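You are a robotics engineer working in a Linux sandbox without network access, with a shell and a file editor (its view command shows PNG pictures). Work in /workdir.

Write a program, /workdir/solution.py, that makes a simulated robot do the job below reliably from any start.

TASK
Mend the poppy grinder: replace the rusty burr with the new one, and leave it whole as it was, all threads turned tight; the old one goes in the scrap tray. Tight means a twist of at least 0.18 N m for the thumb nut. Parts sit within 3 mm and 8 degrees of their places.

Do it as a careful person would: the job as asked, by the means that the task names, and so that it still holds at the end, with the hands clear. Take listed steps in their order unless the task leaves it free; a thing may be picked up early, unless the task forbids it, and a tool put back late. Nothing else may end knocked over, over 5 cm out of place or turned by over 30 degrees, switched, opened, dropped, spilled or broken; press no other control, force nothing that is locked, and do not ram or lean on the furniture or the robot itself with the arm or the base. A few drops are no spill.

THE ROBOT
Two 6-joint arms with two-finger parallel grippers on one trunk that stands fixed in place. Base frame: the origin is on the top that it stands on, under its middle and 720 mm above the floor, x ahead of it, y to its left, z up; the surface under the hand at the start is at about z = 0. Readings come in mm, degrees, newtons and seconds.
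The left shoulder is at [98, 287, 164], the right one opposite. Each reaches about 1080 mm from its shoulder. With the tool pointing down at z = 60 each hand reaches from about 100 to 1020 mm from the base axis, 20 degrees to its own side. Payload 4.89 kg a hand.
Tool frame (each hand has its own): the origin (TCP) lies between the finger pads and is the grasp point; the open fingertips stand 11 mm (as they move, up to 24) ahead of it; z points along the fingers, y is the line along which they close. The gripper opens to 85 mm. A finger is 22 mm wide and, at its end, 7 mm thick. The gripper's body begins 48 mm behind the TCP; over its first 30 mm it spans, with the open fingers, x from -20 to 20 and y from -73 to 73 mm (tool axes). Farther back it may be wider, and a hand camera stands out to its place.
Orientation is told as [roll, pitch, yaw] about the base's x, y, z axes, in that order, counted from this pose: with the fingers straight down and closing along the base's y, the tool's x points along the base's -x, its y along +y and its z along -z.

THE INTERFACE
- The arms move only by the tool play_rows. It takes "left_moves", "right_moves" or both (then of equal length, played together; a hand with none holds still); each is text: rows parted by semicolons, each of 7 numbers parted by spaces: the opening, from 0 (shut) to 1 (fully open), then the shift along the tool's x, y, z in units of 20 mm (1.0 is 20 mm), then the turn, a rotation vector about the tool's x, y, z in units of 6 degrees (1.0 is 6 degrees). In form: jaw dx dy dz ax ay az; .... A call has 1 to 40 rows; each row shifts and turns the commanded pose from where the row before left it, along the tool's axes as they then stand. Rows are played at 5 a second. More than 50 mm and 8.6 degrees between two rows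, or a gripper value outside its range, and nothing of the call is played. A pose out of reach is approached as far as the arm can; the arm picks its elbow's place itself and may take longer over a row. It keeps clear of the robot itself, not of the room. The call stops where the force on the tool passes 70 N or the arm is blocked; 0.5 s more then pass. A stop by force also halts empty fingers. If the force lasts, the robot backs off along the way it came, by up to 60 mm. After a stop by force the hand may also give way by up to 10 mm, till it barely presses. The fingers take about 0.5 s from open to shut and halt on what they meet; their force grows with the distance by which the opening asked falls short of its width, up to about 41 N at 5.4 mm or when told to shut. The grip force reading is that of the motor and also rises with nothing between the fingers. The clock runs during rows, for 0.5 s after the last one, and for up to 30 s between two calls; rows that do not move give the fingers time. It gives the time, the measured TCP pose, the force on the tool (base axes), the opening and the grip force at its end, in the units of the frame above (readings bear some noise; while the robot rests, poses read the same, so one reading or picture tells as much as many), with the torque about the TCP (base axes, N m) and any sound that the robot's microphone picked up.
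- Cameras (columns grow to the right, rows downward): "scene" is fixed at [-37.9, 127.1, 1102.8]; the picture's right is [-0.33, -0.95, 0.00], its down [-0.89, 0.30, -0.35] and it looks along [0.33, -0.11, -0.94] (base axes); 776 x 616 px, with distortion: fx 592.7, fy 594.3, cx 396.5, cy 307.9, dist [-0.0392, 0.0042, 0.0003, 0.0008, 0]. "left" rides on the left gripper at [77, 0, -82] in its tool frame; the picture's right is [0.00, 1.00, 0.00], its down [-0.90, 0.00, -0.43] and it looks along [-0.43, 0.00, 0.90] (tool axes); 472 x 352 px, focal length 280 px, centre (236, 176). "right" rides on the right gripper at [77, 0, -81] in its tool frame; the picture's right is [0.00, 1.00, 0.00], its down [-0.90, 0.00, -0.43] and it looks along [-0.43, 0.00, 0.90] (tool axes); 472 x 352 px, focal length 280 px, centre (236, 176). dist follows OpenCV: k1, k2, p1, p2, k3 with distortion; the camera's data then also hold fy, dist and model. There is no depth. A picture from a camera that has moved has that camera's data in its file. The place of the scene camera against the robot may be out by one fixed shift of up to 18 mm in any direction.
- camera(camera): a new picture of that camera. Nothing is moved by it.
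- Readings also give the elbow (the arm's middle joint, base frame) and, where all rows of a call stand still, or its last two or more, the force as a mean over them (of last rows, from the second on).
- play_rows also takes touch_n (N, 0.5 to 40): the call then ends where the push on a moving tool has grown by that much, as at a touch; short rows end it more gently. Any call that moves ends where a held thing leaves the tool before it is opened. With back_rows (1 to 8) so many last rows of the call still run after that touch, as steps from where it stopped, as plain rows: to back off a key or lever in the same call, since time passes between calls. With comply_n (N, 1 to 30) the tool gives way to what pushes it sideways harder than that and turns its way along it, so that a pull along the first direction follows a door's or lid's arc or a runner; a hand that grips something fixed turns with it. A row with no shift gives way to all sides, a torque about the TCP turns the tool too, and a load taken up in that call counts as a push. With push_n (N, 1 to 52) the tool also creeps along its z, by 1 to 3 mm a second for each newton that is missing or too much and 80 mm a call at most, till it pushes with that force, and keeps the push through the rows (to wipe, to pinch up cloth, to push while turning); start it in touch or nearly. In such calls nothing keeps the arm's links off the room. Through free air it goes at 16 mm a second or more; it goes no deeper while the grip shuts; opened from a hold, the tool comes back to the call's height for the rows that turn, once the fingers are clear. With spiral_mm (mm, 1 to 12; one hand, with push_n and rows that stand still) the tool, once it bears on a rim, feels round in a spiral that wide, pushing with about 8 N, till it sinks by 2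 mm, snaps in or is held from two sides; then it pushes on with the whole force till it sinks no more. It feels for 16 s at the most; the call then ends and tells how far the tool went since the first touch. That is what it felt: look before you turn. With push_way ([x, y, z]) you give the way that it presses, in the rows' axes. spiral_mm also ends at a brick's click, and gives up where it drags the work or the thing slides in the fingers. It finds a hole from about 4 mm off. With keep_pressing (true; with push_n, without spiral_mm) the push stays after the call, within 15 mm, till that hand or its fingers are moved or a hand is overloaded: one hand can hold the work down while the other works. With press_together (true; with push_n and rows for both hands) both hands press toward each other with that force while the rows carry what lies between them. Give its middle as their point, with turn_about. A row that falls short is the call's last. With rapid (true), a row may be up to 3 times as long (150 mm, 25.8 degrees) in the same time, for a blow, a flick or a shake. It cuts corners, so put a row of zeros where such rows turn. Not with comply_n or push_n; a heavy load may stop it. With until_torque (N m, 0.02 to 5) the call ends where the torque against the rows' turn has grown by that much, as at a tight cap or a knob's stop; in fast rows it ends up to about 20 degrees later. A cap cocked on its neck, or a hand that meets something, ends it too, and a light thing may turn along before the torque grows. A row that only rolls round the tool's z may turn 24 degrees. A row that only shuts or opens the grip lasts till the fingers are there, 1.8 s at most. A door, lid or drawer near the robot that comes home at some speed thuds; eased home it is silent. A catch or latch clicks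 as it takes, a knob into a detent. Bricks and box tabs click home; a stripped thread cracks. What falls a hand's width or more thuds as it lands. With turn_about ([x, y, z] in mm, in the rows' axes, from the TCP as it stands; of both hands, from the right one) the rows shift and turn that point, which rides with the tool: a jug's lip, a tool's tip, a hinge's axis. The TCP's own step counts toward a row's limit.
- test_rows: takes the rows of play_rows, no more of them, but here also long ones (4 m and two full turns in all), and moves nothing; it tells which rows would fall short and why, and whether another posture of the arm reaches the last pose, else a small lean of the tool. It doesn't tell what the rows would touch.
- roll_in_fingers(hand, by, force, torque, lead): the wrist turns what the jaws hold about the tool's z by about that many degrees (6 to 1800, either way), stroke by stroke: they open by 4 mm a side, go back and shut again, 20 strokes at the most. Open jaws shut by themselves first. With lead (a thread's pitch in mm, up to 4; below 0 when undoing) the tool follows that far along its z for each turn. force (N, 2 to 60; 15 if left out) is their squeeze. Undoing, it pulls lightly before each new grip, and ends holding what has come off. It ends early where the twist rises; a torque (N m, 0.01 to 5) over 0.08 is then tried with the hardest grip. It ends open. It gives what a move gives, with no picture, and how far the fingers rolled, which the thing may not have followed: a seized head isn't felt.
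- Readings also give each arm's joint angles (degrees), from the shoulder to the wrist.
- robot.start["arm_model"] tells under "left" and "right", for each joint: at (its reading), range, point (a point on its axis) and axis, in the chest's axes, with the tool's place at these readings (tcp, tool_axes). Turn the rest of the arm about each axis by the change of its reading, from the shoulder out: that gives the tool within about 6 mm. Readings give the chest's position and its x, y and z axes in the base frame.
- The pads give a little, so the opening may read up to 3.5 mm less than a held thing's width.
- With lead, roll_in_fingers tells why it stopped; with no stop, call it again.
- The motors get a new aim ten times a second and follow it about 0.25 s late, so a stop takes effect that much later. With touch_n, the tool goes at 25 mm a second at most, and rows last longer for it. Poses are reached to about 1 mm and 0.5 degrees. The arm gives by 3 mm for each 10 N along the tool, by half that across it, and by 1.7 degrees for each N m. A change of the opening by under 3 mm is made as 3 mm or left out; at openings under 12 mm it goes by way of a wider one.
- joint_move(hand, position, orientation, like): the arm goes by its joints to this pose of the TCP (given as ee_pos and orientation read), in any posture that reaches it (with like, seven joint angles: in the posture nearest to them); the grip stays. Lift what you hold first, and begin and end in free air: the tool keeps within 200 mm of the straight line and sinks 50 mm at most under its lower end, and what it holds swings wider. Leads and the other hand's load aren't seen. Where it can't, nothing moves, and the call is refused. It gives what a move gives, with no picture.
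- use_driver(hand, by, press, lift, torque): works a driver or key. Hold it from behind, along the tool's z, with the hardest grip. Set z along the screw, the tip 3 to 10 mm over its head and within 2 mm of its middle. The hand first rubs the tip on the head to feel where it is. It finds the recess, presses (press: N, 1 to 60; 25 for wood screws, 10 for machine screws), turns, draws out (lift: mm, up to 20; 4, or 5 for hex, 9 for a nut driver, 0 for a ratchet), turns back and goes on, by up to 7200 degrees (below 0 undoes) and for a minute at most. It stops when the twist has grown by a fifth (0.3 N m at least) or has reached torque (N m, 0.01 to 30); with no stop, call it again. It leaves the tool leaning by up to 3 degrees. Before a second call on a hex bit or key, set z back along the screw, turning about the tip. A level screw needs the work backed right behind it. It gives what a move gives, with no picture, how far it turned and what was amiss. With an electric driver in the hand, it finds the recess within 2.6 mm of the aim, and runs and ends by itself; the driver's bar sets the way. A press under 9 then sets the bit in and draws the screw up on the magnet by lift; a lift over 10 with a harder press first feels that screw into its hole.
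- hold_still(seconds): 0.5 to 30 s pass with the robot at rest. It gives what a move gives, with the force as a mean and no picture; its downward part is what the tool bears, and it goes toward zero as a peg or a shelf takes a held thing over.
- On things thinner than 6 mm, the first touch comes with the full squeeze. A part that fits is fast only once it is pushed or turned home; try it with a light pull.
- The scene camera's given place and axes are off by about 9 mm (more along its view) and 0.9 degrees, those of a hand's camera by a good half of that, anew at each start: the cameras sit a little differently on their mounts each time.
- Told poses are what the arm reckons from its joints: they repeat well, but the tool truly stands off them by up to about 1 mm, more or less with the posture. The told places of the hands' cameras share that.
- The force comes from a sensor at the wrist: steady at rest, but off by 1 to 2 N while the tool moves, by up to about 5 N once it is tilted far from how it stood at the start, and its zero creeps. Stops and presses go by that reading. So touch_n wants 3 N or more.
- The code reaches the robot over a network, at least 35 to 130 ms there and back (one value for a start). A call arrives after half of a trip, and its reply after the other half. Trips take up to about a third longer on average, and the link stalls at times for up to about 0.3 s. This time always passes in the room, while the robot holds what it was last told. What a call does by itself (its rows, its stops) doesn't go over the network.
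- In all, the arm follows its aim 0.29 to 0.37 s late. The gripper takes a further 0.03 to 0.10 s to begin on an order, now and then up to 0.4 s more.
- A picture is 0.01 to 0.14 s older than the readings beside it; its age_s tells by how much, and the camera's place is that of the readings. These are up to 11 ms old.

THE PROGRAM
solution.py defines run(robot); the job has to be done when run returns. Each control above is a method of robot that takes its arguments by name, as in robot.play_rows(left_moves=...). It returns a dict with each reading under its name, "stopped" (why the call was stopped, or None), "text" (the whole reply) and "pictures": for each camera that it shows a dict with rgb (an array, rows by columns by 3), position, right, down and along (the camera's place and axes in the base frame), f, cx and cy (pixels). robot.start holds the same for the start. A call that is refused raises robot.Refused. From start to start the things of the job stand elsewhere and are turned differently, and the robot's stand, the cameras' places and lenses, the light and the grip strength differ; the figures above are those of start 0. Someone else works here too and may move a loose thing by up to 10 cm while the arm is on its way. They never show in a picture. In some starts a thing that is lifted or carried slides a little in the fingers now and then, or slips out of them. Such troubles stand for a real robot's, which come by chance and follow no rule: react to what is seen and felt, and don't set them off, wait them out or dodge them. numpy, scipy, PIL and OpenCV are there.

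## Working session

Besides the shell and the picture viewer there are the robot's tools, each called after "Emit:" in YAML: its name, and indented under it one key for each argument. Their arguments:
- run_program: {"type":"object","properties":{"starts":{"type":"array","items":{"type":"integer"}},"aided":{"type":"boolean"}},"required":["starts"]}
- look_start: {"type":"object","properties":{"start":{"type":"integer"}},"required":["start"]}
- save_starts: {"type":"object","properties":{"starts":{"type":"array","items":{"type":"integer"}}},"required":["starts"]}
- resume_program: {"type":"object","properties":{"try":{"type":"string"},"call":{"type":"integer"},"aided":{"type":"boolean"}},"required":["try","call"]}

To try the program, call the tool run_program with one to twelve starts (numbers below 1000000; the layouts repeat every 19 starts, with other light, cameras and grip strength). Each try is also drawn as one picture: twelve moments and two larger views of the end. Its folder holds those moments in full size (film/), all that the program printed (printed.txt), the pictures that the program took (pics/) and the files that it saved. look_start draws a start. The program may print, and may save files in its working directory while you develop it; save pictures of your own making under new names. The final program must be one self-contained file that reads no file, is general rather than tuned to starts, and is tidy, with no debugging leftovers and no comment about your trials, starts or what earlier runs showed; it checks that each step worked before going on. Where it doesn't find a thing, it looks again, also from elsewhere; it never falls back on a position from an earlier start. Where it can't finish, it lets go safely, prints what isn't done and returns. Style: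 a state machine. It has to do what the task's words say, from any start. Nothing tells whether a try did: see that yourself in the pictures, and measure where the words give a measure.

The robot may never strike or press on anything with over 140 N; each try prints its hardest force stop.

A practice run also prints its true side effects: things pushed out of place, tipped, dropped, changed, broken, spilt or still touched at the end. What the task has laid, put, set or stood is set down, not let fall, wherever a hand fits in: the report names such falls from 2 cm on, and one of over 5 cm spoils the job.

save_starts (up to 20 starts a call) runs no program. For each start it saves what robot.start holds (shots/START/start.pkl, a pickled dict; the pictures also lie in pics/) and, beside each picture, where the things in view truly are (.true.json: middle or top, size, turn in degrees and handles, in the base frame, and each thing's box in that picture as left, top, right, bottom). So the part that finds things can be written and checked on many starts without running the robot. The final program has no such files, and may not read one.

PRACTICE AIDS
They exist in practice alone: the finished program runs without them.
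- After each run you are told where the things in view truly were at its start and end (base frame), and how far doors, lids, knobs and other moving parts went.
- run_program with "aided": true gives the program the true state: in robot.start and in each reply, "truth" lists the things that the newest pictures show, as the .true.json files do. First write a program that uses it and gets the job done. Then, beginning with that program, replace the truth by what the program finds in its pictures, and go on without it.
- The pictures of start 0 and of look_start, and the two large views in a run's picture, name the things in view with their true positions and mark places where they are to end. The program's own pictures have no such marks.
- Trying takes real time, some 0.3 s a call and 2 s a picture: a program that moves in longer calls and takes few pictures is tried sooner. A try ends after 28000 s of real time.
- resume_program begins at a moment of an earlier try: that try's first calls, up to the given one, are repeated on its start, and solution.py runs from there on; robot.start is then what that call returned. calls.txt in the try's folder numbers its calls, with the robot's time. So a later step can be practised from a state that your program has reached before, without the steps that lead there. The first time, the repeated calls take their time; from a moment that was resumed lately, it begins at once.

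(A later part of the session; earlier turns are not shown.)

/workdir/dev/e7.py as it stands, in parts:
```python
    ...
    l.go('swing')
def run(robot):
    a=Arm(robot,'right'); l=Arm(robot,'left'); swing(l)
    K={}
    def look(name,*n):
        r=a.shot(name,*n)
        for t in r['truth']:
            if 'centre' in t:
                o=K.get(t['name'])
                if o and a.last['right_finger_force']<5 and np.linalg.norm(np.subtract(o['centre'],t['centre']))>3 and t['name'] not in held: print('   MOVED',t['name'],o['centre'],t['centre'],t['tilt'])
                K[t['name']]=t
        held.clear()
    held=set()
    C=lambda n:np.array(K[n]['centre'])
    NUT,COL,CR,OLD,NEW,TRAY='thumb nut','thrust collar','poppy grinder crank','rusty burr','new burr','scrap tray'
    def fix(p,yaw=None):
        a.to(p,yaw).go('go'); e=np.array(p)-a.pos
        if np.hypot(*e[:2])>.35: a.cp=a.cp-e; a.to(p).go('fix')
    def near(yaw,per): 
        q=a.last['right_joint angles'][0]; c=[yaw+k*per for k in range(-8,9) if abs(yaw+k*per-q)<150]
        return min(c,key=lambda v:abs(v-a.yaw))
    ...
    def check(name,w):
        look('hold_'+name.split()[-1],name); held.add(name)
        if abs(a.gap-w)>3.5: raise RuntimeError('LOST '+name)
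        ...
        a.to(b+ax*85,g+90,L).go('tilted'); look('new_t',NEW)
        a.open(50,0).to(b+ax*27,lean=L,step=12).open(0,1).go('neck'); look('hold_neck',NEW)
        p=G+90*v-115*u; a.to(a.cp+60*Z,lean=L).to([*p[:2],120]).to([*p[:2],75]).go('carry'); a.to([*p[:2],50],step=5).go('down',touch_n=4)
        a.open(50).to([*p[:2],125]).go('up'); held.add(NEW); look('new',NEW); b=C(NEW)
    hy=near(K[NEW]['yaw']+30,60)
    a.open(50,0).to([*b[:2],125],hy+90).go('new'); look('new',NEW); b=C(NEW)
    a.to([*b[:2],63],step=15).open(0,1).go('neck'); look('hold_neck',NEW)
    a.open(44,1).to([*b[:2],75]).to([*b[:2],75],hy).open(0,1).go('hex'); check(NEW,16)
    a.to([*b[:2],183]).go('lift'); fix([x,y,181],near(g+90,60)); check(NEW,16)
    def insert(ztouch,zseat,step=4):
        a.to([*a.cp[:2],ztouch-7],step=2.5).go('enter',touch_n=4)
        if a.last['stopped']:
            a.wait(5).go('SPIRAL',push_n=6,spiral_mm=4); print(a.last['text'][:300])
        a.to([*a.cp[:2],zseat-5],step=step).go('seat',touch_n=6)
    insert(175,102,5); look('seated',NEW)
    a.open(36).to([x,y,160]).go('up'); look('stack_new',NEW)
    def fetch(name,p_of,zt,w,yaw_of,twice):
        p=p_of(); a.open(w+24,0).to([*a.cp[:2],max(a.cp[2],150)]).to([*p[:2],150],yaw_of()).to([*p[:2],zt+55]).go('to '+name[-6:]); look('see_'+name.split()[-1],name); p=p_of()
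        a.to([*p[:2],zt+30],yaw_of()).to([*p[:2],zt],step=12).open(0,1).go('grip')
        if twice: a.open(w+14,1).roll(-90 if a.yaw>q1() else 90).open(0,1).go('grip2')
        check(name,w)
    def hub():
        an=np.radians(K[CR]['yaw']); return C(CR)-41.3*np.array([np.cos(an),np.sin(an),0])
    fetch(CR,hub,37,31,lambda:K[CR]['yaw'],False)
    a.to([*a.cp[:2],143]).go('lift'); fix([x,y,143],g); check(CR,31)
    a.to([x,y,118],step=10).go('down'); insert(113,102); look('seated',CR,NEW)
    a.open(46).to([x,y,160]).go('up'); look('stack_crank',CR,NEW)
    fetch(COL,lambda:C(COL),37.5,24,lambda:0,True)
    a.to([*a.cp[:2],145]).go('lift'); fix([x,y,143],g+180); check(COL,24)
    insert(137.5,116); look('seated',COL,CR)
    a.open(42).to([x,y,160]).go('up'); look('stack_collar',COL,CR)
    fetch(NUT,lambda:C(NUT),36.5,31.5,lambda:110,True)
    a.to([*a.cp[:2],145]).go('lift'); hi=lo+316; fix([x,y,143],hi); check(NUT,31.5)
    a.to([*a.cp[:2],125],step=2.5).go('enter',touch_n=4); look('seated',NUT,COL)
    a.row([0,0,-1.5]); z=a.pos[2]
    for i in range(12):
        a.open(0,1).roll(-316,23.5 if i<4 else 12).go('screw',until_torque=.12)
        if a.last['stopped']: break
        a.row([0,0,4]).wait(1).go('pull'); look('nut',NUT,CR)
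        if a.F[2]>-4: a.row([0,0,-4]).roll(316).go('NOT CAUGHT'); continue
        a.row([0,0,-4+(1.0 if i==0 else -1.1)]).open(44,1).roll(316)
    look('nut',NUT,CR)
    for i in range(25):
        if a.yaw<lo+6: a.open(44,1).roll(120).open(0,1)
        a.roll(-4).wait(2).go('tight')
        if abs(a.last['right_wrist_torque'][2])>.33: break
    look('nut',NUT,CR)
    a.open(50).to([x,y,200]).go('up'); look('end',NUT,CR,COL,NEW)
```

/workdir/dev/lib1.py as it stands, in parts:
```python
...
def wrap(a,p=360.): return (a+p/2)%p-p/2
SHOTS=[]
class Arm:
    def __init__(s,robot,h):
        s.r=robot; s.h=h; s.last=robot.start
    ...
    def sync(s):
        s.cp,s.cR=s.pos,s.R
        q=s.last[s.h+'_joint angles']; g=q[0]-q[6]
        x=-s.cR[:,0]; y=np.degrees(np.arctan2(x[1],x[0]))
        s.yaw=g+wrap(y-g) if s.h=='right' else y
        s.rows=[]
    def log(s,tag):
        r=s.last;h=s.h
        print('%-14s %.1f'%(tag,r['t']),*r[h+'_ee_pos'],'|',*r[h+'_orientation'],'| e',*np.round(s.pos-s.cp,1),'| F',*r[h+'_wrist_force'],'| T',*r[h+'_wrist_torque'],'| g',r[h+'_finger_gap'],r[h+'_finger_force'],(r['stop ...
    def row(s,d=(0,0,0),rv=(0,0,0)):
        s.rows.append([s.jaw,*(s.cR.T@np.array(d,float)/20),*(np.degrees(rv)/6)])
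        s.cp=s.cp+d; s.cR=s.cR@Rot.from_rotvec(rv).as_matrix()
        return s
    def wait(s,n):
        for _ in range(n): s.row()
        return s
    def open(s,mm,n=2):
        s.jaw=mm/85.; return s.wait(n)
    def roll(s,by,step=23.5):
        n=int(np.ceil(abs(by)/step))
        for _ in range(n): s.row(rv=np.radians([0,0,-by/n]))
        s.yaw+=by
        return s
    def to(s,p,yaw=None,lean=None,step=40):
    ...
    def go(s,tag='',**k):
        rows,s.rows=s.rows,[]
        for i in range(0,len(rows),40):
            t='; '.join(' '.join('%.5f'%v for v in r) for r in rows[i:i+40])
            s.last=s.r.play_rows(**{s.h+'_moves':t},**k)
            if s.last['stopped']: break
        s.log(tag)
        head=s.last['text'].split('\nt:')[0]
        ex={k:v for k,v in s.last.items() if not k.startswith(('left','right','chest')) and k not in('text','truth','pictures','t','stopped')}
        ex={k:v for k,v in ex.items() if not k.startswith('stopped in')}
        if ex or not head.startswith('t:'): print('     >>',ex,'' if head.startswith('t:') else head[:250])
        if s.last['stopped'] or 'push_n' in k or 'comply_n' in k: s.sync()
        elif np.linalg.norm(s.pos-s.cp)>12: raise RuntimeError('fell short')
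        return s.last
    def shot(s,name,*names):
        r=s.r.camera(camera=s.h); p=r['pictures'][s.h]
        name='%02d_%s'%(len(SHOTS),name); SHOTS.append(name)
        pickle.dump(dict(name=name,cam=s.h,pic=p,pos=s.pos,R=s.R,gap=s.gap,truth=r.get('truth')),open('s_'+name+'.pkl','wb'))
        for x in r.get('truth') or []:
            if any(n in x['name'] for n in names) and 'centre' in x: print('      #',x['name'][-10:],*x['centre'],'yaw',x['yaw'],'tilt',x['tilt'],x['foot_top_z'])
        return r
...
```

Emit:
run_program:
  starts: [0,1,5,14]
  aided: true

```text
start 0: the program ran to its end; ended at 321 s after 175 calls; force stops 0; side effects: none; picture: runs/008_start0/film.png
truly, at the start (base frame, mm): new burr middle [327.0, 272.0, 31.0], turned -41.0 degrees; poppy grinder crank middle [237.0, -1.0, 96.0], turned -94.0 degrees; thumb nut middle [240.0, 40.0, 110.0], turned -94.0 degrees; rusty burr middle [240.0, 40.0, 64.0], turned -94.0 degrees; scrap tray top [406.0, 154.0, 16.0], turned 101.0 degrees; scrap tray middle [406.0, 154.0, 23.0], turned 101.0 degrees; poppy grinder board middle [314.0, 35.0, 6.0], turned -94.0 degrees; poppy grinder middle [235.0, 41.0, 62.0], turned -94.0 degrees
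truly, at the end (base frame, mm): new burr middle [240.0, 40.0, 63.0], turned -35.0 degrees; poppy grinder crank middle [234.0, -1.0, 96.0], turned -99.0 degrees; thumb nut middle [240.0, 40.0, 110.0], turned -18.0 degrees; rusty burr middle [407.0, 154.0, 41.0], turned -94.0 degrees; scrap tray top [407.0, 154.0, 16.0], turned 101.0 degrees; poppy grinder middle [235.0, 40.0, 62.0], turned -94.0 degrees; poppy grinder board middle [315.0, 36.0, 6.0], turned -94.0 degrees; scrap tray middle [407.0, 154.0, 23.0], turned 101.0 degrees
.1 -0.1 | F 0.4 -0.3 2.5 | T -0.05 0.09 0.14 | g 29.6 40.4  
tight          295.7 239.3 40.6 127.9 | 0.0 0.1 -72.0 | e 0.2 0.1 -0.1 | F 0.6 -0.2 3.0 | T -0.04 0.09 0.11 | g 29.6 41.1  
tight          297.1 239.4 40.6 127.9 | 0.0 0.1 -75.9 | e 0.3 0.1 -0.1 | F 0.4 -0.5 3.0 | T -0.03 0.1 0.18 | g 29.6 40.7  
tight          298.5 239.4 40.6 127.9 | 0.0 0.1 -79.8 | e 0.3 0.1 -0.1 | F 0.1 -0.7 3.1 | T 0.01 0.06 0.12 | g 29.6 40.4  
tight          299.9 239.5 40.6 127.8 | 0.1 0.1 -84.1 | e 0.4 0.1 -0.2 | F 0.1 -0.2 2.8 | T -0.04 0.04 0.16 | g 29.6 40.2  
tight          301.3 239.5 40.7 127.8 | 0.2 0.0 -88.0 | e 0.4 0.2 -0.2 | F 0.3 -0.2 3.0 | T 0.0 0.08 0.16 | g 29.6 41.0  
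tight          302.7 239.6 40.6 127.8 | 0.1 0.1 -91.8 | e 0.5 0.1 -0.2 | F -0.2 -0.3 3.0 | T -0.05 -0.17 0.16 | g 29.6 40.9  
tight          304.1 239.8 40.8 127.8 | 0.1 0.2 -96.1 | e 0.7 0.3 -0.2 | F 0.1 -0.1 2.9 | T -0.03 -0.15 0.18 | g 29.6 40.2  
tight          305.5 239.8 40.8 127.8 | 0.1 0.2 -99.9 | e 0.7 0.3 -0.2 | F 0.2 -0.1 3.0 | T -0.07 0.02 0.18 | g 29.6 40.3  
tight          309.3 239.8 40.1 127.3 | -0.1 0.1 16.3 | e 0.7 -0.4 -0.7 | F 1.7 -4.8 0.8 | T 0.03 0.03 0.2 | g 31.6 40.8  
tight          310.7 239.8 40.1 127.3 | -0.1 0.0 12.2 | e 0.7 -0.4 -0.7 | F 3.0 -0.6 0.0 | T -0.04 0.01 0.24 | g 31.6 41.1  
tight          312.1 239.7 40.1 127.3 | -0.1 0.0 8.3 | e 0.6 -0.4 -0.7 | F 2.8 -1.6 0.5 | T 0.03 0.08 0.25 | g 31.6 40.9  
tight          313.4 239.8 40.2 127.3 | -0.1 0.2 4.1 | e 0.7 -0.3 -0.7 | F 1.9 -4.2 -0.2 | T 0.02 -0.11 0.28 | g 31.6 41.0  
tight          314.8 239.8 40.2 127.3 | -0.2 0.1 0.4 | e 0.7 -0.3 -0.7 | F 3.2 -1.4 0.7 | T -0.08 0.06 0.28 | g 31.6 40.7  
tight          316.2 239.7 40.2 127.3 | -0.2 -0.1 -3.4 | e 0.6 -0.3 -0.7 | F 4.0 -0.1 0.0 | T -0.15 0.15 0.26 | g 31.6 40.7  
tight          317.7 239.7 40.2 127.2 | -0.2 0.1 -7.4 | e 0.6 -0.3 -0.8 | F 3.4 -2.0 0.6 | T 0.0 0.0 0.27 | g 31.6 40.8  
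tight          319.1 239.6 40.2 127.2 | -0.2 0.1 -11.5 | e 0.5 -0.3 -0.8 | F -0.1 -0.4 0.2 | T 0.07 -0.03 0.36 | g 31.6 40.8  
      # nder crank 234.0 -1.0 96.0 yaw -99.0 tilt 0 [77.0, 115.0]
      # thumb nut 240.0 40.0 110.0 yaw -18.0 tilt 0 [102.0, 118.0]
up             321.0 240.2 40.1 198.9 | 0.3 0.0 -12.3 | e 0.2 0.1 -1.1 | F 0.0 0.0 -0.5 | T -0.01 0.02 -0.02 | g 50.5 0.0  
      # new burr 240.0 40.0 63.0 yaw -35.0 tilt 0 [39.0, 88.0]
      # nder crank 234.0 -1.0 96.0 yaw -99.0 tilt 0 [77.0, 115.0]
      # thumb nut 240.0 40.0 110.0 yaw -18.0 tilt 0 [102.0, 118.0]

start 1: the program ran to its end; ended at 302 s after 170 calls; force stops 0; side effects: none; picture: runs/008_start1/film.png
truly, at the start (base frame, mm): new burr middle [259.0, -15.0, 37.0], turned -25.0 degrees; poppy grinder crank middle [303.0, 54.0, 96.0], turned -97.0 degrees; thumb nut middle [308.0, 96.0, 110.0], turned -97.0 degrees; rusty burr middle [308.0, 96.0, 64.0], turned -97.0 degrees; scrap tray top [495.0, 230.0, 16.0], turned -97.0 degrees; scrap tray middle [495.0, 230.0, 23.0], turned -97.0 degrees; poppy grinder board middle [382.0, 87.0, 6.0], turned -97.0 degrees; poppy grinder leaflet middle [500.0, -451.0, 133.0], turned -103.0 degrees; poppy grinder middle [303.0, 96.0, 62.0], turned -97.0 degrees
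truly, at the end (base frame, mm): new burr middle [308.0, 96.0, 63.0], turned -37.0 degrees; poppy grinder crank middle [300.0, 55.0, 96.0], turned -101.0 degrees; thumb nut middle [308.0, 95.0, 110.0], turned -26.0 degrees; rusty burr middle [494.0, 230.0, 41.0], turned -97.0 degrees; scrap tray top [495.0, 230.0, 16.0], turned -97.0 degrees; poppy grinder middle [303.0, 96.0, 62.0], turned -97.0 degrees; poppy grinder board middle [382.0, 87.0, 6.0], turned -97.0 degrees; scrap tray middle [495.0, 230.0, 23.0], turned -97.0 degrees
 T -0.1 -0.01 0.13 | g 29.7 37.0  
tight          277.9 308.0 96.9 127.7 | 0.1 0.5 -79.3 | e 0.2 0.1 -0.1 | F -0.6 -0.3 2.5 | T -0.06 -0.07 0.12 | g 29.7 36.9  
tight          279.1 308.1 97.0 127.7 | 0.0 0.5 -83.3 | e 0.3 0.2 -0.1 | F -0.6 -0.3 2.9 | T -0.05 -0.05 0.13 | g 29.7 37.0  
tight          280.4 308.1 97.0 127.7 | 0.0 0.5 -87.4 | e 0.3 0.2 -0.1 | F -0.3 0.0 2.7 | T -0.07 -0.02 0.14 | g 29.7 36.6  
tight          281.7 308.1 97.0 127.7 | 0.0 0.5 -91.2 | e 0.3 0.2 -0.1 | F -0.5 -0.3 2.7 | T -0.04 -0.04 0.14 | g 29.7 37.0  
tight          283.0 308.2 97.0 127.6 | 0.0 0.4 -95.3 | e 0.4 0.2 -0.2 | F -0.1 -0.2 2.7 | T -0.05 0.02 0.16 | g 29.7 37.1  
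tight          284.2 308.2 97.0 127.6 | 0.0 0.4 -99.2 | e 0.4 0.2 -0.2 | F -0.1 -0.4 2.6 | T -0.02 0.02 0.16 | g 29.7 36.9  
tight          285.5 308.3 97.0 127.6 | -0.1 0.4 -103.2 | e 0.5 0.2 -0.2 | F -1.0 -0.4 2.8 | T -0.01 -0.08 0.19 | g 29.7 36.5  
tight          289.6 308.2 96.1 127.0 | 0.4 0.0 13.0 | e 0.4 -0.7 -0.8 | F 2.7 -0.9 -0.4 | T -0.01 -0.01 0.19 | g 31.7 36.9  
tight          290.8 308.2 96.0 127.0 | 0.4 -0.1 8.8 | e 0.4 -0.8 -0.8 | F 2.7 -0.1 -0.1 | T -0.05 0.02 0.19 | g 31.7 37.3  
tight          292.1 308.2 96.0 127.0 | 0.4 -0.1 4.9 | e 0.4 -0.8 -0.8 | F 2.3 -1.5 0.8 | T -0.07 0.06 0.21 | g 31.7 37.3  
tight          293.4 308.2 96.0 127.0 | 0.4 0.0 1.1 | e 0.4 -0.8 -0.8 | F 2.7 -0.7 0.1 | T -0.12 -0.22 0.25 | g 31.7 36.8  
tight          294.7 308.2 96.0 127.0 | 0.3 0.0 -3.0 | e 0.4 -0.8 -0.8 | F 2.8 -0.2 0.1 | T -0.04 -0.1 0.29 | g 31.7 37.0  
tight          296.1 308.1 96.0 127.0 | 0.3 0.0 -6.9 | e 0.3 -0.8 -0.8 | F 3.3 -1.0 -0.6 | T -0.07 0.04 0.29 | g 31.7 36.4  
tight          297.3 308.2 96.0 127.0 | 0.4 0.2 -11.0 | e 0.4 -0.8 -0.8 | F 2.5 -0.8 0.0 | T -0.13 -0.19 0.3 | g 31.7 36.3  
tight          298.6 308.1 96.0 127.0 | 0.3 0.1 -15.0 | e 0.3 -0.8 -0.8 | F 3.0 -1.3 -0.1 | T -0.1 0.04 0.3 | g 31.7 36.5  
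tight          299.9 308.1 96.1 126.9 | 0.3 0.1 -19.1 | e 0.3 -0.7 -0.9 | F -0.4 -0.3 -0.2 | T 0.01 -0.08 0.36 | g 31.7 36.6  
      # nder crank 300.0 55.0 96.0 yaw -101.0 tilt 0 [77.0, 115.0]
      # thumb nut 308.0 95.0 110.0 yaw -26.0 tilt 0 [102.0, 118.0]
up             301.6 307.9 95.7 199.2 | -0.1 0.1 -19.7 | e -0.1 -0.3 -0.8 | F -0.1 0.3 -0.5 | T -0.04 -0.01 -0.03 | g 50.5 0.1  
      # new burr 308.0 96.0 63.0 yaw -37.0 tilt 0 [39.0, 88.0]
      # nder crank 300.0 55.0 96.0 yaw -101.0 tilt 0 [77.0, 115.0]
      # thumb nut 308.0 95.0 110.0 yaw -26.0 tilt 0 [102.0, 118.0]

start 5: the program ran to its end; ended at 296 s after 173 calls; force stops 0; side effects: none; picture: runs/008_start5/film.png
truly, at the start (base frame, mm): new burr middle [290.0, 255.0, 37.0], turned -40.0 degrees; poppy grinder crank middle [267.0, 45.0, 96.0], turned -94.0 degrees; thrust collar middle [270.0, 87.0, 95.0], turned -94.0 degrees; thumb nut middle [270.0, 87.0, 110.0], turned -94.0 degrees; rusty burr middle [270.0, 87.0, 64.0], turned -94.0 degrees; scrap tray top [450.0, 230.0, 16.0], turned -94.0 degrees; poppy grinder board middle [345.0, 82.0, 6.0], turned -94.0 degrees; poppy grinder middle [265.0, 87.0, 62.0], turned -94.0 degrees; scrap tray middle [450.0, 230.0, 23.0], turned -94.0 degrees
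truly, at the end (base frame, mm): new burr middle [270.0, 88.0, 63.0], turned -34.0 degrees; poppy grinder crank middle [264.0, 46.0, 96.0], turned -98.0 degrees; thrust collar middle [270.0, 87.0, 95.0], turned -131.0 degrees; thumb nut middle [270.0, 87.0, 110.0], turned -14.0 degrees; rusty burr middle [450.0, 230.0, 41.0], turned -94.0 degrees; scrap tray top [450.0, 230.0, 16.0], turned -94.0 degrees; poppy grinder middle [265.0, 88.0, 62.0], turned -94.0 degrees; poppy grinder board middle [345.0, 82.0, 6.0], turned -94.0 degrees; scrap tray middle [450.0, 230.0, 23.0], turned -94.0 degrees
t          271.8 270.1 87.6 127.4 | 0.1 -0.1 -96.7 | e 0.1 0.0 -0.4 | F 0.0 -0.2 3.3 | T -0.02 0.05 0.17 | g 29.6 32.2  
tight          273.0 270.1 87.6 127.4 | 0.1 -0.2 -100.5 | e 0.1 0.0 -0.4 | F -0.1 -0.4 3.8 | T 0.02 0.07 0.17 | g 29.6 32.7  
tight          276.6 269.9 87.4 126.8 | 0.0 0.1 15.6 | e -0.1 -0.2 -1.0 | F 0.0 -0.1 0.3 | T 0.0 0.02 0.18 | g 31.6 32.6  
tight          277.9 269.9 87.4 126.8 | 0.0 0.1 11.6 | e -0.1 -0.2 -1.0 | F 0.2 0.5 0.1 | T 0.09 0.1 0.2 | g 31.6 32.7  
tight          279.1 269.9 87.4 126.8 | 0.0 0.1 7.7 | e -0.1 -0.2 -1.0 | F -0.2 0.1 0.3 | T -0.02 0.0 0.3 | g 31.6 32.4  
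tight          280.3 269.9 87.4 126.8 | 0.0 0.1 3.5 | e -0.1 -0.2 -1.0 | F 0.3 0.0 -0.4 | T 0.03 0.07 0.22 | g 31.6 32.9  
tight          281.6 269.9 87.4 126.7 | 0.0 0.1 -0.6 | e -0.1 -0.2 -1.1 | F 0.1 -0.4 0.3 | T 0.0 0.07 0.26 | g 31.6 33.3  
tight          282.8 269.8 87.4 126.4 | 0.0 0.1 -4.6 | e -0.2 -0.2 -1.4 | F 0.2 0.5 0.0 | T 0.08 -0.06 0.22 | g 32.0 32.7  
tight          284.0 270.1 87.2 125.9 | 0.0 0.1 -8.4 | e 0.1 -0.4 -1.9 | F 0.5 1.1 0.1 | T 0.02 -0.1 0.23 | g 32.0 32.9  
tight          286.1 270.0 87.3 125.6 | 0.0 0.1 -12.6 | e 0.0 -0.3 -2.2 | F 0.3 0.6 -2.7 | T 0.04 0.0 0.14 | g 31.6 32.6  
tight          287.3 269.9 87.3 125.5 | 0.0 0.1 -16.6 | e -0.1 -0.3 -2.3 | F -0.3 0.1 -2.8 | T 0.1 0.02 0.17 | g 31.6 33.3  
tight          288.5 269.9 87.3 125.4 | 0.0 0.1 -20.7 | e -0.1 -0.3 -2.4 | F 0.0 0.2 -2.8 | T 0.04 0.05 0.08 | g 31.2 32.8  
tight          289.8 269.6 87.5 125.4 | 0.0 0.1 -24.8 | e -0.4 -0.1 -2.4 | F -1.3 0.6 -1.2 | T -0.05 0.04 0.01 | g 30.4 32.8  
tight          291.0 270.4 87.1 125.5 | 0.0 0.2 -28.6 | e 0.4 -0.5 -2.3 | F 0.5 0.4 -2.6 | T -0.03 0.05 0.07 | g 30.0 33.0  
tight          292.2 270.3 87.1 125.6 | 0.1 0.0 -32.3 | e 0.3 -0.5 -2.2 | F -0.1 -0.2 -1.5 | T -0.02 0.0 0.32 | g 29.6 32.9  
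tight          293.4 270.2 87.2 125.5 | 0.1 0.0 -36.4 | e 0.2 -0.4 -2.3 | F 0.0 0.5 -2.7 | T 0.02 0.07 0.32 | g 29.6 32.8  
      # nder crank 264.0 46.0 96.0 yaw -98.0 tilt 0 [77.0, 115.0]
      # thumb nut 270.0 87.0 110.0 yaw -14.0 tilt 0 [102.0, 118.0]
up             296.0 270.4 87.1 198.7 | 0.0 0.0 -36.9 | e 0.4 0.1 -1.3 | F 0.1 -0.1 -0.2 | T 0.05 0.01 -0.01 | g 50.3 0.1  
      # new burr 270.0 88.0 63.0 yaw -34.0 tilt 0 [39.0, 88.0]
      # nder crank 264.0 46.0 96.0 yaw -98.0 tilt 0 [77.0, 115.0]
      # ust collar 270.0 87.0 95.0 yaw -131.0 tilt 0 [89.0, 102.0]
      # thumb nut 270.0 87.0 110.0 yaw -14.0 tilt 0 [102.0, 118.0]

start 14: the program ran to its end; ended at 300 s after 166 calls; force stops 0; side effects: none; picture: runs/008_start14/film.png
truly, at the start (base frame, mm): new burr middle [132.0, 184.0, 37.0], turned -67.0 degrees; poppy grinder crank middle [157.0, -6.0, 96.0], turned -93.0 degrees; thrust collar middle [159.0, 36.0, 95.0], turned -93.0 degrees; thumb nut middle [159.0, 36.0, 110.0], turned -93.0 degrees; rusty burr middle [159.0, 36.0, 64.0], turned -93.0 degrees; poppy grinder board middle [234.0, 32.0, 6.0], turned -93.0 degrees; scrap tray middle [276.0, 249.0, 23.0], turned -14.0 degrees; poppy grinder middle [154.0, 36.0, 62.0], turned -93.0 degrees
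truly, at the end (base frame, mm): new burr middle [159.0, 36.0, 63.0], turned -93.0 degrees; poppy grinder crank middle [154.0, -5.0, 96.0], turned -98.0 degrees; thrust collar middle [159.0, 36.0, 95.0], turned -130.0 degrees; thumb nut middle [159.0, 36.0, 110.0], turned -28.0 degrees; rusty burr middle [278.0, 249.0, 40.0], turned -93.0 degrees; poppy grinder middle [154.0, 36.0, 62.0], turned -93.0 degrees; poppy grinder board middle [234.0, 32.0, 6.0], turned -93.0 degrees; scrap tray middle [277.0, 249.0, 23.0], turned -14.0 degrees
 157.0 -5.0 96.0 yaw -94.0 tilt 0 [77.0, 115.0]
      # thumb nut 159.0 36.0 110.0 yaw 31.0 tilt 0 [102.0, 118.0]
tight          277.4 159.2 36.4 127.4 | -0.4 0.0 -84.1 | e 0.0 -0.1 0.0 | F -0.8 -0.3 2.7 | T -0.16 -0.1 0.06 | g 29.7 42.7  
tight          278.7 159.2 36.5 127.4 | -0.4 -0.1 -88.0 | e 0.0 0.0 0.0 | F -0.6 -0.6 3.0 | T -0.12 -0.05 0.15 | g 29.7 43.2  
tight          280.0 159.3 36.5 127.3 | -0.5 -0.2 -92.0 | e 0.1 0.0 -0.1 | F 0.5 -0.8 3.8 | T -0.03 0.2 0.11 | g 29.7 42.5  
tight          284.1 159.3 36.1 126.3 | 0.4 0.3 24.0 | e 0.1 -0.4 -1.1 | F 2.2 -3.4 0.9 | T -0.02 -0.04 0.18 | g 31.7 42.8  
tight          285.4 159.2 36.1 126.2 | 0.3 0.3 20.1 | e 0.0 -0.4 -1.2 | F 2.7 -2.8 0.2 | T -0.06 0.0 0.19 | g 31.7 43.0  
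tight          286.6 159.2 36.1 126.2 | 0.3 0.3 16.0 | e 0.0 -0.4 -1.2 | F 2.5 -2.1 0.8 | T -0.17 -0.05 0.23 | g 31.7 42.3  
tight          287.9 159.2 36.1 126.2 | 0.3 0.3 12.2 | e 0.0 -0.4 -1.2 | F 0.0 0.3 0.5 | T -0.1 -0.04 0.2 | g 31.7 42.7  
tight          289.2 159.2 36.1 126.2 | 0.3 0.3 8.1 | e 0.0 -0.4 -1.2 | F 3.1 -2.3 1.0 | T -0.11 0.08 0.3 | g 31.7 43.0  
tight          290.7 159.2 36.1 126.2 | 0.2 0.3 4.0 | e 0.0 -0.4 -1.2 | F 0.5 1.4 0.1 | T -0.18 -0.05 0.27 | g 31.7 42.5  
tight          291.9 159.2 36.1 126.2 | 0.2 0.3 0.3 | e 0.0 -0.4 -1.2 | F 2.5 -2.5 0.7 | T -0.07 -0.01 0.25 | g 31.7 42.6  
tight          293.2 159.2 36.1 126.2 | 0.2 0.3 -3.6 | e 0.0 -0.4 -1.2 | F 0.0 0.2 0.3 | T -0.04 -0.05 0.29 | g 31.7 43.0  
tight          294.5 159.2 36.1 126.1 | 0.2 0.3 -7.8 | e 0.0 -0.4 -1.3 | F 0.1 -0.1 0.6 | T -0.04 -0.03 0.31 | g 31.7 42.7  
tight          295.9 159.2 36.1 126.1 | 0.1 0.3 -11.6 | e 0.0 -0.4 -1.3 | F 3.0 -2.2 0.7 | T -0.08 0.08 0.28 | g 31.7 42.7  
tight          297.2 159.2 36.1 126.1 | 0.0 0.3 -15.8 | e 0.0 -0.4 -1.3 | F 0.5 0.5 0.4 | T -0.23 0.11 0.31 | g 31.7 42.0  
tight          298.4 159.2 36.1 126.1 | 0.0 0.3 -19.5 | e 0.0 -0.4 -1.3 | F 0.6 1.6 0.3 | T -0.38 0.02 0.36 | g 31.7 42.7  
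      # nder crank 154.0 -5.0 96.0 yaw -98.0 tilt 0 [77.0, 115.0]
      # thumb nut 159.0 36.0 110.0 yaw -28.0 tilt 0 [102.0, 118.0]
up             300.3 159.1 35.8 199.5 | 0.1 0.3 -20.2 | e 0.1 -0.2 -0.5 | F -0.4 1.1 0.0 | T -0.17 -0.07 -0.02 | g 50.2 0.1  
      # new burr 159.0 36.0 63.0 yaw -93.0 tilt 0 [39.0, 88.0]
      # nder crank 154.0 -5.0 96.0 yaw -98.0 tilt 0 [77.0, 115.0]
      # ust collar 159.0 36.0 95.0 yaw -130.0 tilt 0 [89.0, 102.0]
      # thumb nut 159.0 36.0 110.0 yaw -28.0 tilt 0 [102.0, 118.0]
```

```bash
cd /workdir; grep -c . runs/008_*/printed.txt; grep -E 'MOVED|SPIRAL|CAUGHT|>>' runs/008_*/printed.txt | cut -c1-200; awk '/to new/{f=1} f' runs/008_start0/printed.txt | grep -vE '^(tight|lift|go |up |to |new )' | cut -c1-135 | head -90
```

```text
runs/008_start0/printed.txt:180
runs/008_start1/printed.txt:186
runs/008_start14/printed.txt:181
runs/008_start5/printed.txt:179
runs/008_start0/printed.txt:   MOVED poppy grinder crank [237.0, -1.0, 96.0] [236.0, -2.0, 93.0] 5
runs/008_start0/printed.txt:   MOVED poppy grinder crank [237.0, -1.0, 96.0] [237.0, -2.0, 93.0] 6
runs/008_start1/printed.txt:   MOVED poppy grinder crank [407.0, 11.0, 31.0] [440.0, 67.0, 31.0] 0
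runs/008_start1/printed.txt:SPIRAL         165.0 307.6 95.5 102.0 | 0.1 -0.4 -97.1 | e -0.7 -1.4 -10.8 | F -0.9 -0.2 0.9 | T 0.0 -0.06 -0.01 | g 31.4 36.9 stopped in row 5 (right hand): it sank and be
runs/008_start1/printed.txt:     >> {'the right tool went since the first touch': [-1.0, -1.5, -11.0]} 
runs/008_start1/printed.txt:   MOVED poppy grinder crank [303.0, 55.0, 96.0] [303.0, 53.0, 93.0] 5
runs/008_start1/printed.txt:   MOVED poppy grinder crank [303.0, 55.0, 96.0] [303.0, 53.0, 93.0] 6
runs/008_start14/printed.txt:SPIRAL         167.1 159.1 35.3 102.0 | -0.2 -0.1 -93.3 | e -0.4 -1.2 -11.0 | F -0.9 0.4 0.6 | T -0.06 -0.11 0.01 | g 31.4 42.7 stopped in row 5 (right hand): it sank and 
runs/008_start14/printed.txt:     >> {'the right tool went since the first touch': [-0.4, -0.9, -10.3]} 
runs/008_start14/printed.txt:   MOVED poppy grinder crank [157.0, -5.0, 96.0] [157.0, -7.0, 93.0] 5
runs/008_start14/printed.txt:   MOVED poppy grinder crank [157.0, -5.0, 96.0] [157.0, -7.0, 93.0] 6
runs/008_start5/printed.txt:   MOVED poppy grinder crank [267.0, 46.0, 96.0] [267.0, 44.0, 93.0] 6
runs/008_start5/printed.txt:   MOVED poppy grinder crank [267.0, 46.0, 96.0] [267.0, 44.0, 93.0] 6
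      # new burr 327.0 272.0 31.0 yaw -41.0 tilt 25 [-4.0, 66.0]
      # new burr 327.0 272.0 31.0 yaw -41.0 tilt 25 [-4.0, 66.0]
      # new burr 327.0 272.0 31.0 yaw -41.0 tilt 25 [-4.0, 66.0]
tilted         136.4 329.7 308.2 108.1 | -25.0 0.0 -3.8 | e 0.2 0.4 0.1 | F 1.3 0.2 1.3 | T 0.05 0.18 -0.07 | g 85.3 0.0  
      # new burr 327.0 272.0 31.0 yaw -41.0 tilt 25 [-4.0, 66.0]
neck           139.8 327.9 283.3 55.5 | -25.1 0.0 -4.2 | e 0.1 -0.1 0.0 | F 1.8 0.6 1.3 | T 0.01 0.24 -0.08 | g 24.1 40.8  
      # new burr 327.0 272.0 31.0 yaw -41.0 tilt 25 [-4.0, 66.0]
carry          142.3 337.6 148.3 75.0 | -0.3 -0.2 -4.1 | e -0.2 -0.1 0.0 | F 0.3 0.1 -1.7 | T -0.02 0.04 0.01 | g 24.1 40.8  
down           143.8 337.9 148.2 63.4 | -0.4 -0.2 -4.2 | e 0.1 -0.2 13.4 | F 0.2 0.2 -1.5 | T -0.02 0.03 0.0 | g 23.5 40.6 stopped in r
      # new burr 338.0 148.0 37.0 yaw -43.0 tilt 0 [12.0, 61.0]
      # new burr 338.0 148.0 37.0 yaw -43.0 tilt 0 [12.0, 61.0]
neck           150.9 337.8 147.8 62.9 | 0.3 -0.2 77.2 | e -0.2 -0.2 -0.1 | F 0.7 0.3 0.3 | T -0.03 0.02 0.01 | g 22.3 40.6  
      # new burr 338.0 148.0 37.0 yaw -34.0 tilt 0 [12.0, 61.0]
hex            154.3 337.6 147.8 75.1 | 0.5 0.1 -13.0 | e -0.4 -0.2 0.1 | F -0.3 -0.7 -0.1 | T -0.02 0.04 -0.03 | g 15.9 41.0  
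      # new burr 338.0 148.0 37.0 yaw -43.0 tilt 0 [12.0, 61.0]
fix            158.3 240.5 40.3 181.1 | 0.2 0.2 -3.7 | e 0.5 0.3 0.1 | F -0.1 0.1 -2.2 | T 0.0 -0.01 0.0 | g 15.9 40.9  
      # new burr 241.0 40.0 143.0 yaw -34.0 tilt 0 [118.0, 167.0]
enter          160.5 240.6 40.2 167.9 | 0.1 0.2 -3.7 | e 0.6 0.2 -0.1 | F 0.0 0.2 -1.8 | T -0.04 0.04 0.01 | g 15.9 40.2  
seat           164.3 239.8 40.2 102.0 | 0.1 0.2 -3.7 | e -0.2 0.2 5.0 | F 0.4 0.2 -1.4 | T -0.03 0.06 0.01 | g 15.9 40.7 stopped in row
      # new burr 240.0 40.0 64.0 yaw -34.0 tilt 0 [39.0, 88.0]
      # new burr 240.0 40.0 64.0 yaw -34.0 tilt 0 [39.0, 88.0]
      # nder crank 343.0 -39.0 31.0 yaw -94.0 tilt 0 [12.0, 50.0]
grip           172.1 346.6 2.0 36.7 | 0.2 0.3 -94.1 | e 0.7 -0.2 -0.3 | F 0.1 0.5 0.7 | T 0.04 0.02 0.0 | g 31.3 41.0  
      # nder crank 343.0 -39.0 31.0 yaw -95.0 tilt 0 [12.0, 50.0]
fix            176.0 240.5 40.2 142.8 | 0.2 0.3 -94.1 | e 0.5 0.2 -0.2 | F 0.3 0.2 -1.2 | T 0.03 0.03 0.01 | g 31.3 40.8  
      # nder crank 237.0 -1.0 137.0 yaw -95.0 tilt 0 [118.0, 156.0]
down           177.6 239.8 40.4 118.4 | 0.2 0.3 -94.1 | e -0.2 0.4 0.4 | F 0.2 -0.2 -0.5 | T 0.07 0.03 0.01 | g 31.3 40.3  
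enter          179.4 239.7 40.5 105.5 | 0.2 0.3 -94.1 | e -0.3 0.5 -0.5 | F 0.2 -0.2 -0.5 | T 0.07 0.05 0.01 | g 31.3 40.7  
seat           180.8 240.1 40.6 101.6 | 0.2 0.3 -94.1 | e 0.1 0.6 4.6 | F 0.0 0.0 0.7 | T 0.0 0.04 0.01 | g 31.3 41.0 stopped in row 3 
      # new burr 240.0 41.0 64.0 yaw -34.0 tilt 0 [39.0, 88.0]
      # nder crank 237.0 -1.0 96.0 yaw -95.0 tilt 0 [77.0, 115.0]
      # new burr 240.0 41.0 64.0 yaw -34.0 tilt 0 [39.0, 88.0]
      # nder crank 236.0 -2.0 93.0 yaw -94.0 tilt 5 [69.0, 117.0]
   MOVED poppy grinder crank [237.0, -1.0, 96.0] [236.0, -2.0, 93.0] 5
      # ust collar 408.0 -58.0 19.0 yaw -117.0 tilt 0 [12.0, 25.0]
grip           189.1 407.5 -58.2 36.8 | 0.0 0.0 0.0 | e -0.5 -0.2 -0.7 | F -0.3 0.6 0.6 | T -0.06 0.01 0.01 | g 22.0 41.3  
grip2          191.8 407.4 -58.2 36.7 | 0.1 0.0 90.1 | e -0.6 -0.2 -0.8 | F 0.2 0.1 0.3 | T -0.01 0.05 0.01 | g 22.0 41.3  
      # ust collar 407.0 -58.0 19.0 yaw -113.0 tilt 0 [12.0, 25.0]
      # ust collar 240.0 40.0 125.0 yaw -116.0 tilt 0 [119.0, 132.0]
enter          197.1 240.0 40.1 130.5 | 0.3 0.2 86.2 | e 0.0 0.1 0.0 | F 0.0 0.3 -0.1 | T -0.05 0.02 0.01 | g 22.0 41.1  
seat           199.1 240.2 40.6 113.9 | 0.3 0.2 86.2 | e 0.2 0.6 2.9 | F 0.1 0.0 1.2 | T -0.05 0.03 0.02 | g 22.0 40.7 stopped in row 5
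      # nder crank 237.0 -1.0 96.0 yaw -94.0 tilt 0 [76.0, 115.0]
      # ust collar 240.0 40.0 96.0 yaw -116.0 tilt 0 [89.0, 102.0]
      # nder crank 237.0 -2.0 93.0 yaw -94.0 tilt 6 [68.0, 118.0]
      # ust collar 240.0 40.0 97.0 yaw -118.0 tilt 6 [89.0, 105.0]
   MOVED poppy grinder crank [237.0, -1.0, 96.0] [237.0, -2.0, 93.0] 6
      # thumb nut 414.0 18.0 20.0 yaw -127.0 tilt 0 [12.0, 28.0]
grip           206.9 414.2 16.5 36.8 | -0.1 0.0 109.7 | e 0.2 -1.5 0.3 | F 0.2 0.3 0.5 | T -0.04 0.02 0.01 | g 31.3 40.7  
grip2          210.6 414.2 16.4 36.7 | 0.2 -0.2 19.7 | e 0.2 -1.6 0.2 | F 0.1 0.2 0.0 | T -0.02 0.03 -0.01 | g 30.7 40.5  
      # thumb nut 414.0 16.0 20.0 yaw -129.0 tilt 0 [12.0, 28.0]
fix            216.2 240.2 39.8 142.7 | -0.1 0.2 -149.5 | e 0.2 -0.2 -0.3 | F 0.4 -0.1 -0.1 | T 0.03 0.07 0.0 | g 30.7 40.8  
      # thumb nut 241.0 40.0 126.0 yaw 62.0 tilt 1 [118.0, 134.0]
enter          218.2 239.9 40.1 133.4 | -0.1 0.2 -149.5 | e -0.1 0.1 8.4 | F 0.3 0.1 0.7 | T -0.01 0.09 0.01 | g 29.6 35.8 stopped in r
      # ust collar 240.0 40.0 97.0 yaw -118.0 tilt 6 [89.0, 105.0]
      # thumb nut 240.0 40.0 117.0 yaw 54.0 tilt 0 [109.0, 125.0]
screw          222.3 239.7 40.5 132.3 | -0.1 0.1 -105.1 | e -0.2 0.4 0.4 | F 0.7 0.3 -0.1 | T -0.03 0.03 0.03 | g 29.6 35.3  
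pull           223.5 239.7 40.5 132.3 | 0.0 0.1 -105.1 | e -0.2 0.4 -3.6 | F 2.2 2.8 -9.6 | T -0.02 -0.03 0.03 | g 29.6 35.3  
      # nder crank 237.0 -3.0 93.0 yaw -94.0 tilt 6 [68.0, 118.0]
      # thumb nut 240.0 40.0 116.0 yaw 98.0 tilt 0 [108.0, 124.0]
screw          231.4 239.7 40.4 132.1 | -0.1 0.2 -105.2 | e -0.2 0.3 -0.8 | F 0.5 0.2 -0.2 | T -0.04 0.03 0.05 | g 29.6 41.2  
pull           232.6 239.7 40.4 132.2 | -0.1 0.2 -105.2 | e -0.2 0.3 -4.7 | F 2.2 2.5 -10.2 | T 0.05 0.0 0.04 | g 29.6 41.2  
      # nder crank 237.0 -3.0 93.0 yaw -94.0 tilt 6 [68.0, 118.0]
      # thumb nut 240.0 40.0 115.0 yaw 142.0 tilt 0 [107.0, 123.0]
screw          241.4 239.8 40.9 131.1 | 0.0 0.2 -105.3 | e -0.1 0.8 -0.7 | F 0.6 0.4 0.3 | T -0.02 0.04 0.02 | g 29.6 40.5  
pull           242.7 239.8 40.9 131.2 | 0.0 0.2 -105.3 | e -0.1 0.8 -4.6 | F 2.1 2.4 -10.0 | T 0.05 0.0 0.01 | g 29.6 40.3  
      # nder crank 237.0 -3.0 93.0 yaw -94.0 tilt 6 [68.0, 118.0]
      # thumb nut 240.0 40.0 114.0 yaw -173.0 tilt 0 [106.0, 122.0]
screw          252.6 239.8 40.5 130.1 | -0.1 0.1 -105.3 | e -0.1 0.4 -0.6 | F 0.8 0.7 -2.7 | T -0.04 0.07 0.03 | g 29.6 40.4  
pull           253.8 239.8 40.5 130.1 | -0.1 0.1 -105.2 | e -0.1 0.4 -4.6 | F 2.3 3.0 -13.3 | T 0.02 0.02 0.03 | g 29.6 40.5  
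      # nder crank 237.0 -3.0 93.0 yaw -94.0 tilt 6 [68.0, 118.0]
      # thumb nut 240.0 40.0 113.0 yaw -128.0 tilt 0 [105.0, 121.0]
screw          265.1 239.9 40.6 129.8 | 0.0 0.2 -105.3 | e 0.0 0.5 0.2 | F 0.8 0.4 0.0 | T -0.03 0.09 0.04 | g 29.6 40.9  
pull           266.3 239.9 40.6 129.8 | 0.0 0.2 -105.3 | e 0.0 0.5 -3.8 | F 2.2 2.5 -10.5 | T 0.01 0.04 0.0 | g 29.6 40.6  
      # nder crank 237.0 -3.0 93.0 yaw -94.0 tilt 5 [69.0, 117.0]
      # thumb nut 240.0 40.0 112.0 yaw -83.0 tilt 0 [104.0, 120.0]
screw          278.0 239.9 40.6 129.1 | -0.1 0.3 -105.0 | e 0.0 0.5 0.6 | F 1.1 0.2 -0.4 | T -0.02 0.09 0.04 | g 29.6 40.7  
pull           279.2 239.9 40.6 129.1 | -0.1 0.3 -105.0 | e 0.0 0.5 -3.4 | F 2.3 2.5 -10.5 | T 0.05 0.04 0.0 | g 29.6 41.1  
      # nder crank 236.0 -2.0 95.0 yaw -95.0 tilt 3 [73.0, 116.0]
      # thumb nut 240.0 40.0 111.0 yaw -38.0 tilt 0 [103.0, 119.0]
screw          289.1 239.1 40.5 128.0 | 0.0 0.1 -56.7 | e -0.8 0.4 0.6 | F -0.1 0.1 0.1 | T 0.0 0.06 -0.12 | g 29.6 40.5 stopped in row
      # nder crank 237.0 -1.0 96.0 yaw -95.0 tilt 0 [77.0, 115.0]
      # thumb nut 240.0 40.0 110.0 yaw 55.0 tilt 0 [102.0, 118.0]
      # nder crank 234.0 -1.0 96.0 yaw -99.0 tilt 0 [77.0, 115.0]
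      # thumb nut 240.0 40.0 110.0 yaw -18.0 tilt 0 [102.0, 118.0]
      # new burr 240.0 40.0 63.0 yaw -35.0 tilt 0 [39.0, 88.0]
      # nder crank 234.0 -1.0 96.0 yaw -99.0 tilt 0 [77.0, 115.0]
      # thumb nut 240.0 40.0 110.0 yaw -18.0 tilt 0 [102.0, 118.0]
```

```bash
cd /workdir; python3 - <<'EOF'
s=open('dev/lib1.py').read()
s=s.replace("SHOTS=[]","""SHOTS=[]
LOG=open('log.txt','w'); _print=print
def print(*a): _print(*a,file=LOG,flush=True)""")
s=s.replace("""        if s.last['stopped'] or 'push_n'""","""        if s.last['stopped'] and 'as much as was asked' not in s.last['stopped'] and 'push_n' not in k and 'until_torque' not in k:
            print(s.last['text'][:600]); s.sync(); raise RuntimeError('STOPPED '+s.last['stopped'])
        if s.last['stopped'] or 'push_n'""")
open('dev/lib1.py','w').write(s)
s=open('dev/e7.py').read()
s=s.replace("def run(robot):\n    a=Arm(robot,'right');","""def run(robot):
    a=Arm(robot,'right')
    try: run2(robot,a)
    except RuntimeError as e:
        _print(e); print('ERR',e); a.rows=[]; a.last=robot.hold_still(seconds=2); a.log('still'); a.sync(); a.shot('lost','burr','nut','collar','crank')
        a.open(85).to([*a.cp[:2],200]).go('up'); a.shot('lost','burr','nut','collar','crank'); p=a.cp
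        a.to([200,70,390],0).go('ov'); a.shot('lost','burr','nut','collar','crank')
def run2(robot,a):
   """)
i=s.index("    for i in range(12):\n        a.open(0,1).roll(-316"); j=s.index("    a.open(50).to([x,y,200])")
s=s[:i]+"""    caught=False
    for i in range(12):
        a.open(0,1).roll(-315).go('screw',until_torque=.12)
        if a.last['stopped']: break
        if not caught:
            a.row([0,0,4]).wait(1).go('pull'); look('nut',NUT,CR); a.row([0,0,-4])
            if a.F[2]>-4: a.roll(315).go('NOT CAUGHT'); continue
            caught=True; a.row([0,0,1.0])
        else: a.row([0,0,-1.1])
        a.open(44,1).roll(315)
    look('nut',NUT,CR)
    if a.yaw<lo+130: a.open(44,1).roll(135).open(0,1)
    for i in range(11):
        a.roll(-12,6).wait(2).go('tight')
        if abs(a.last['right_wrist_torque'][2])>.30: break
"""+s[j:]
s=s.replace("fix([x,y,181],near(g+90,60))","fix([x,y,181],near(g+93,60))").replace("fix([x,y,143],g); check(CR","fix([x,y,143],g+3); check(CR")
open('dev/e7.py','w').write(s)
EOF
cat dev/lib1.py dev/e7.py > solution.py; python3 -m py_compile solution.py
```

```text
(no output)
```

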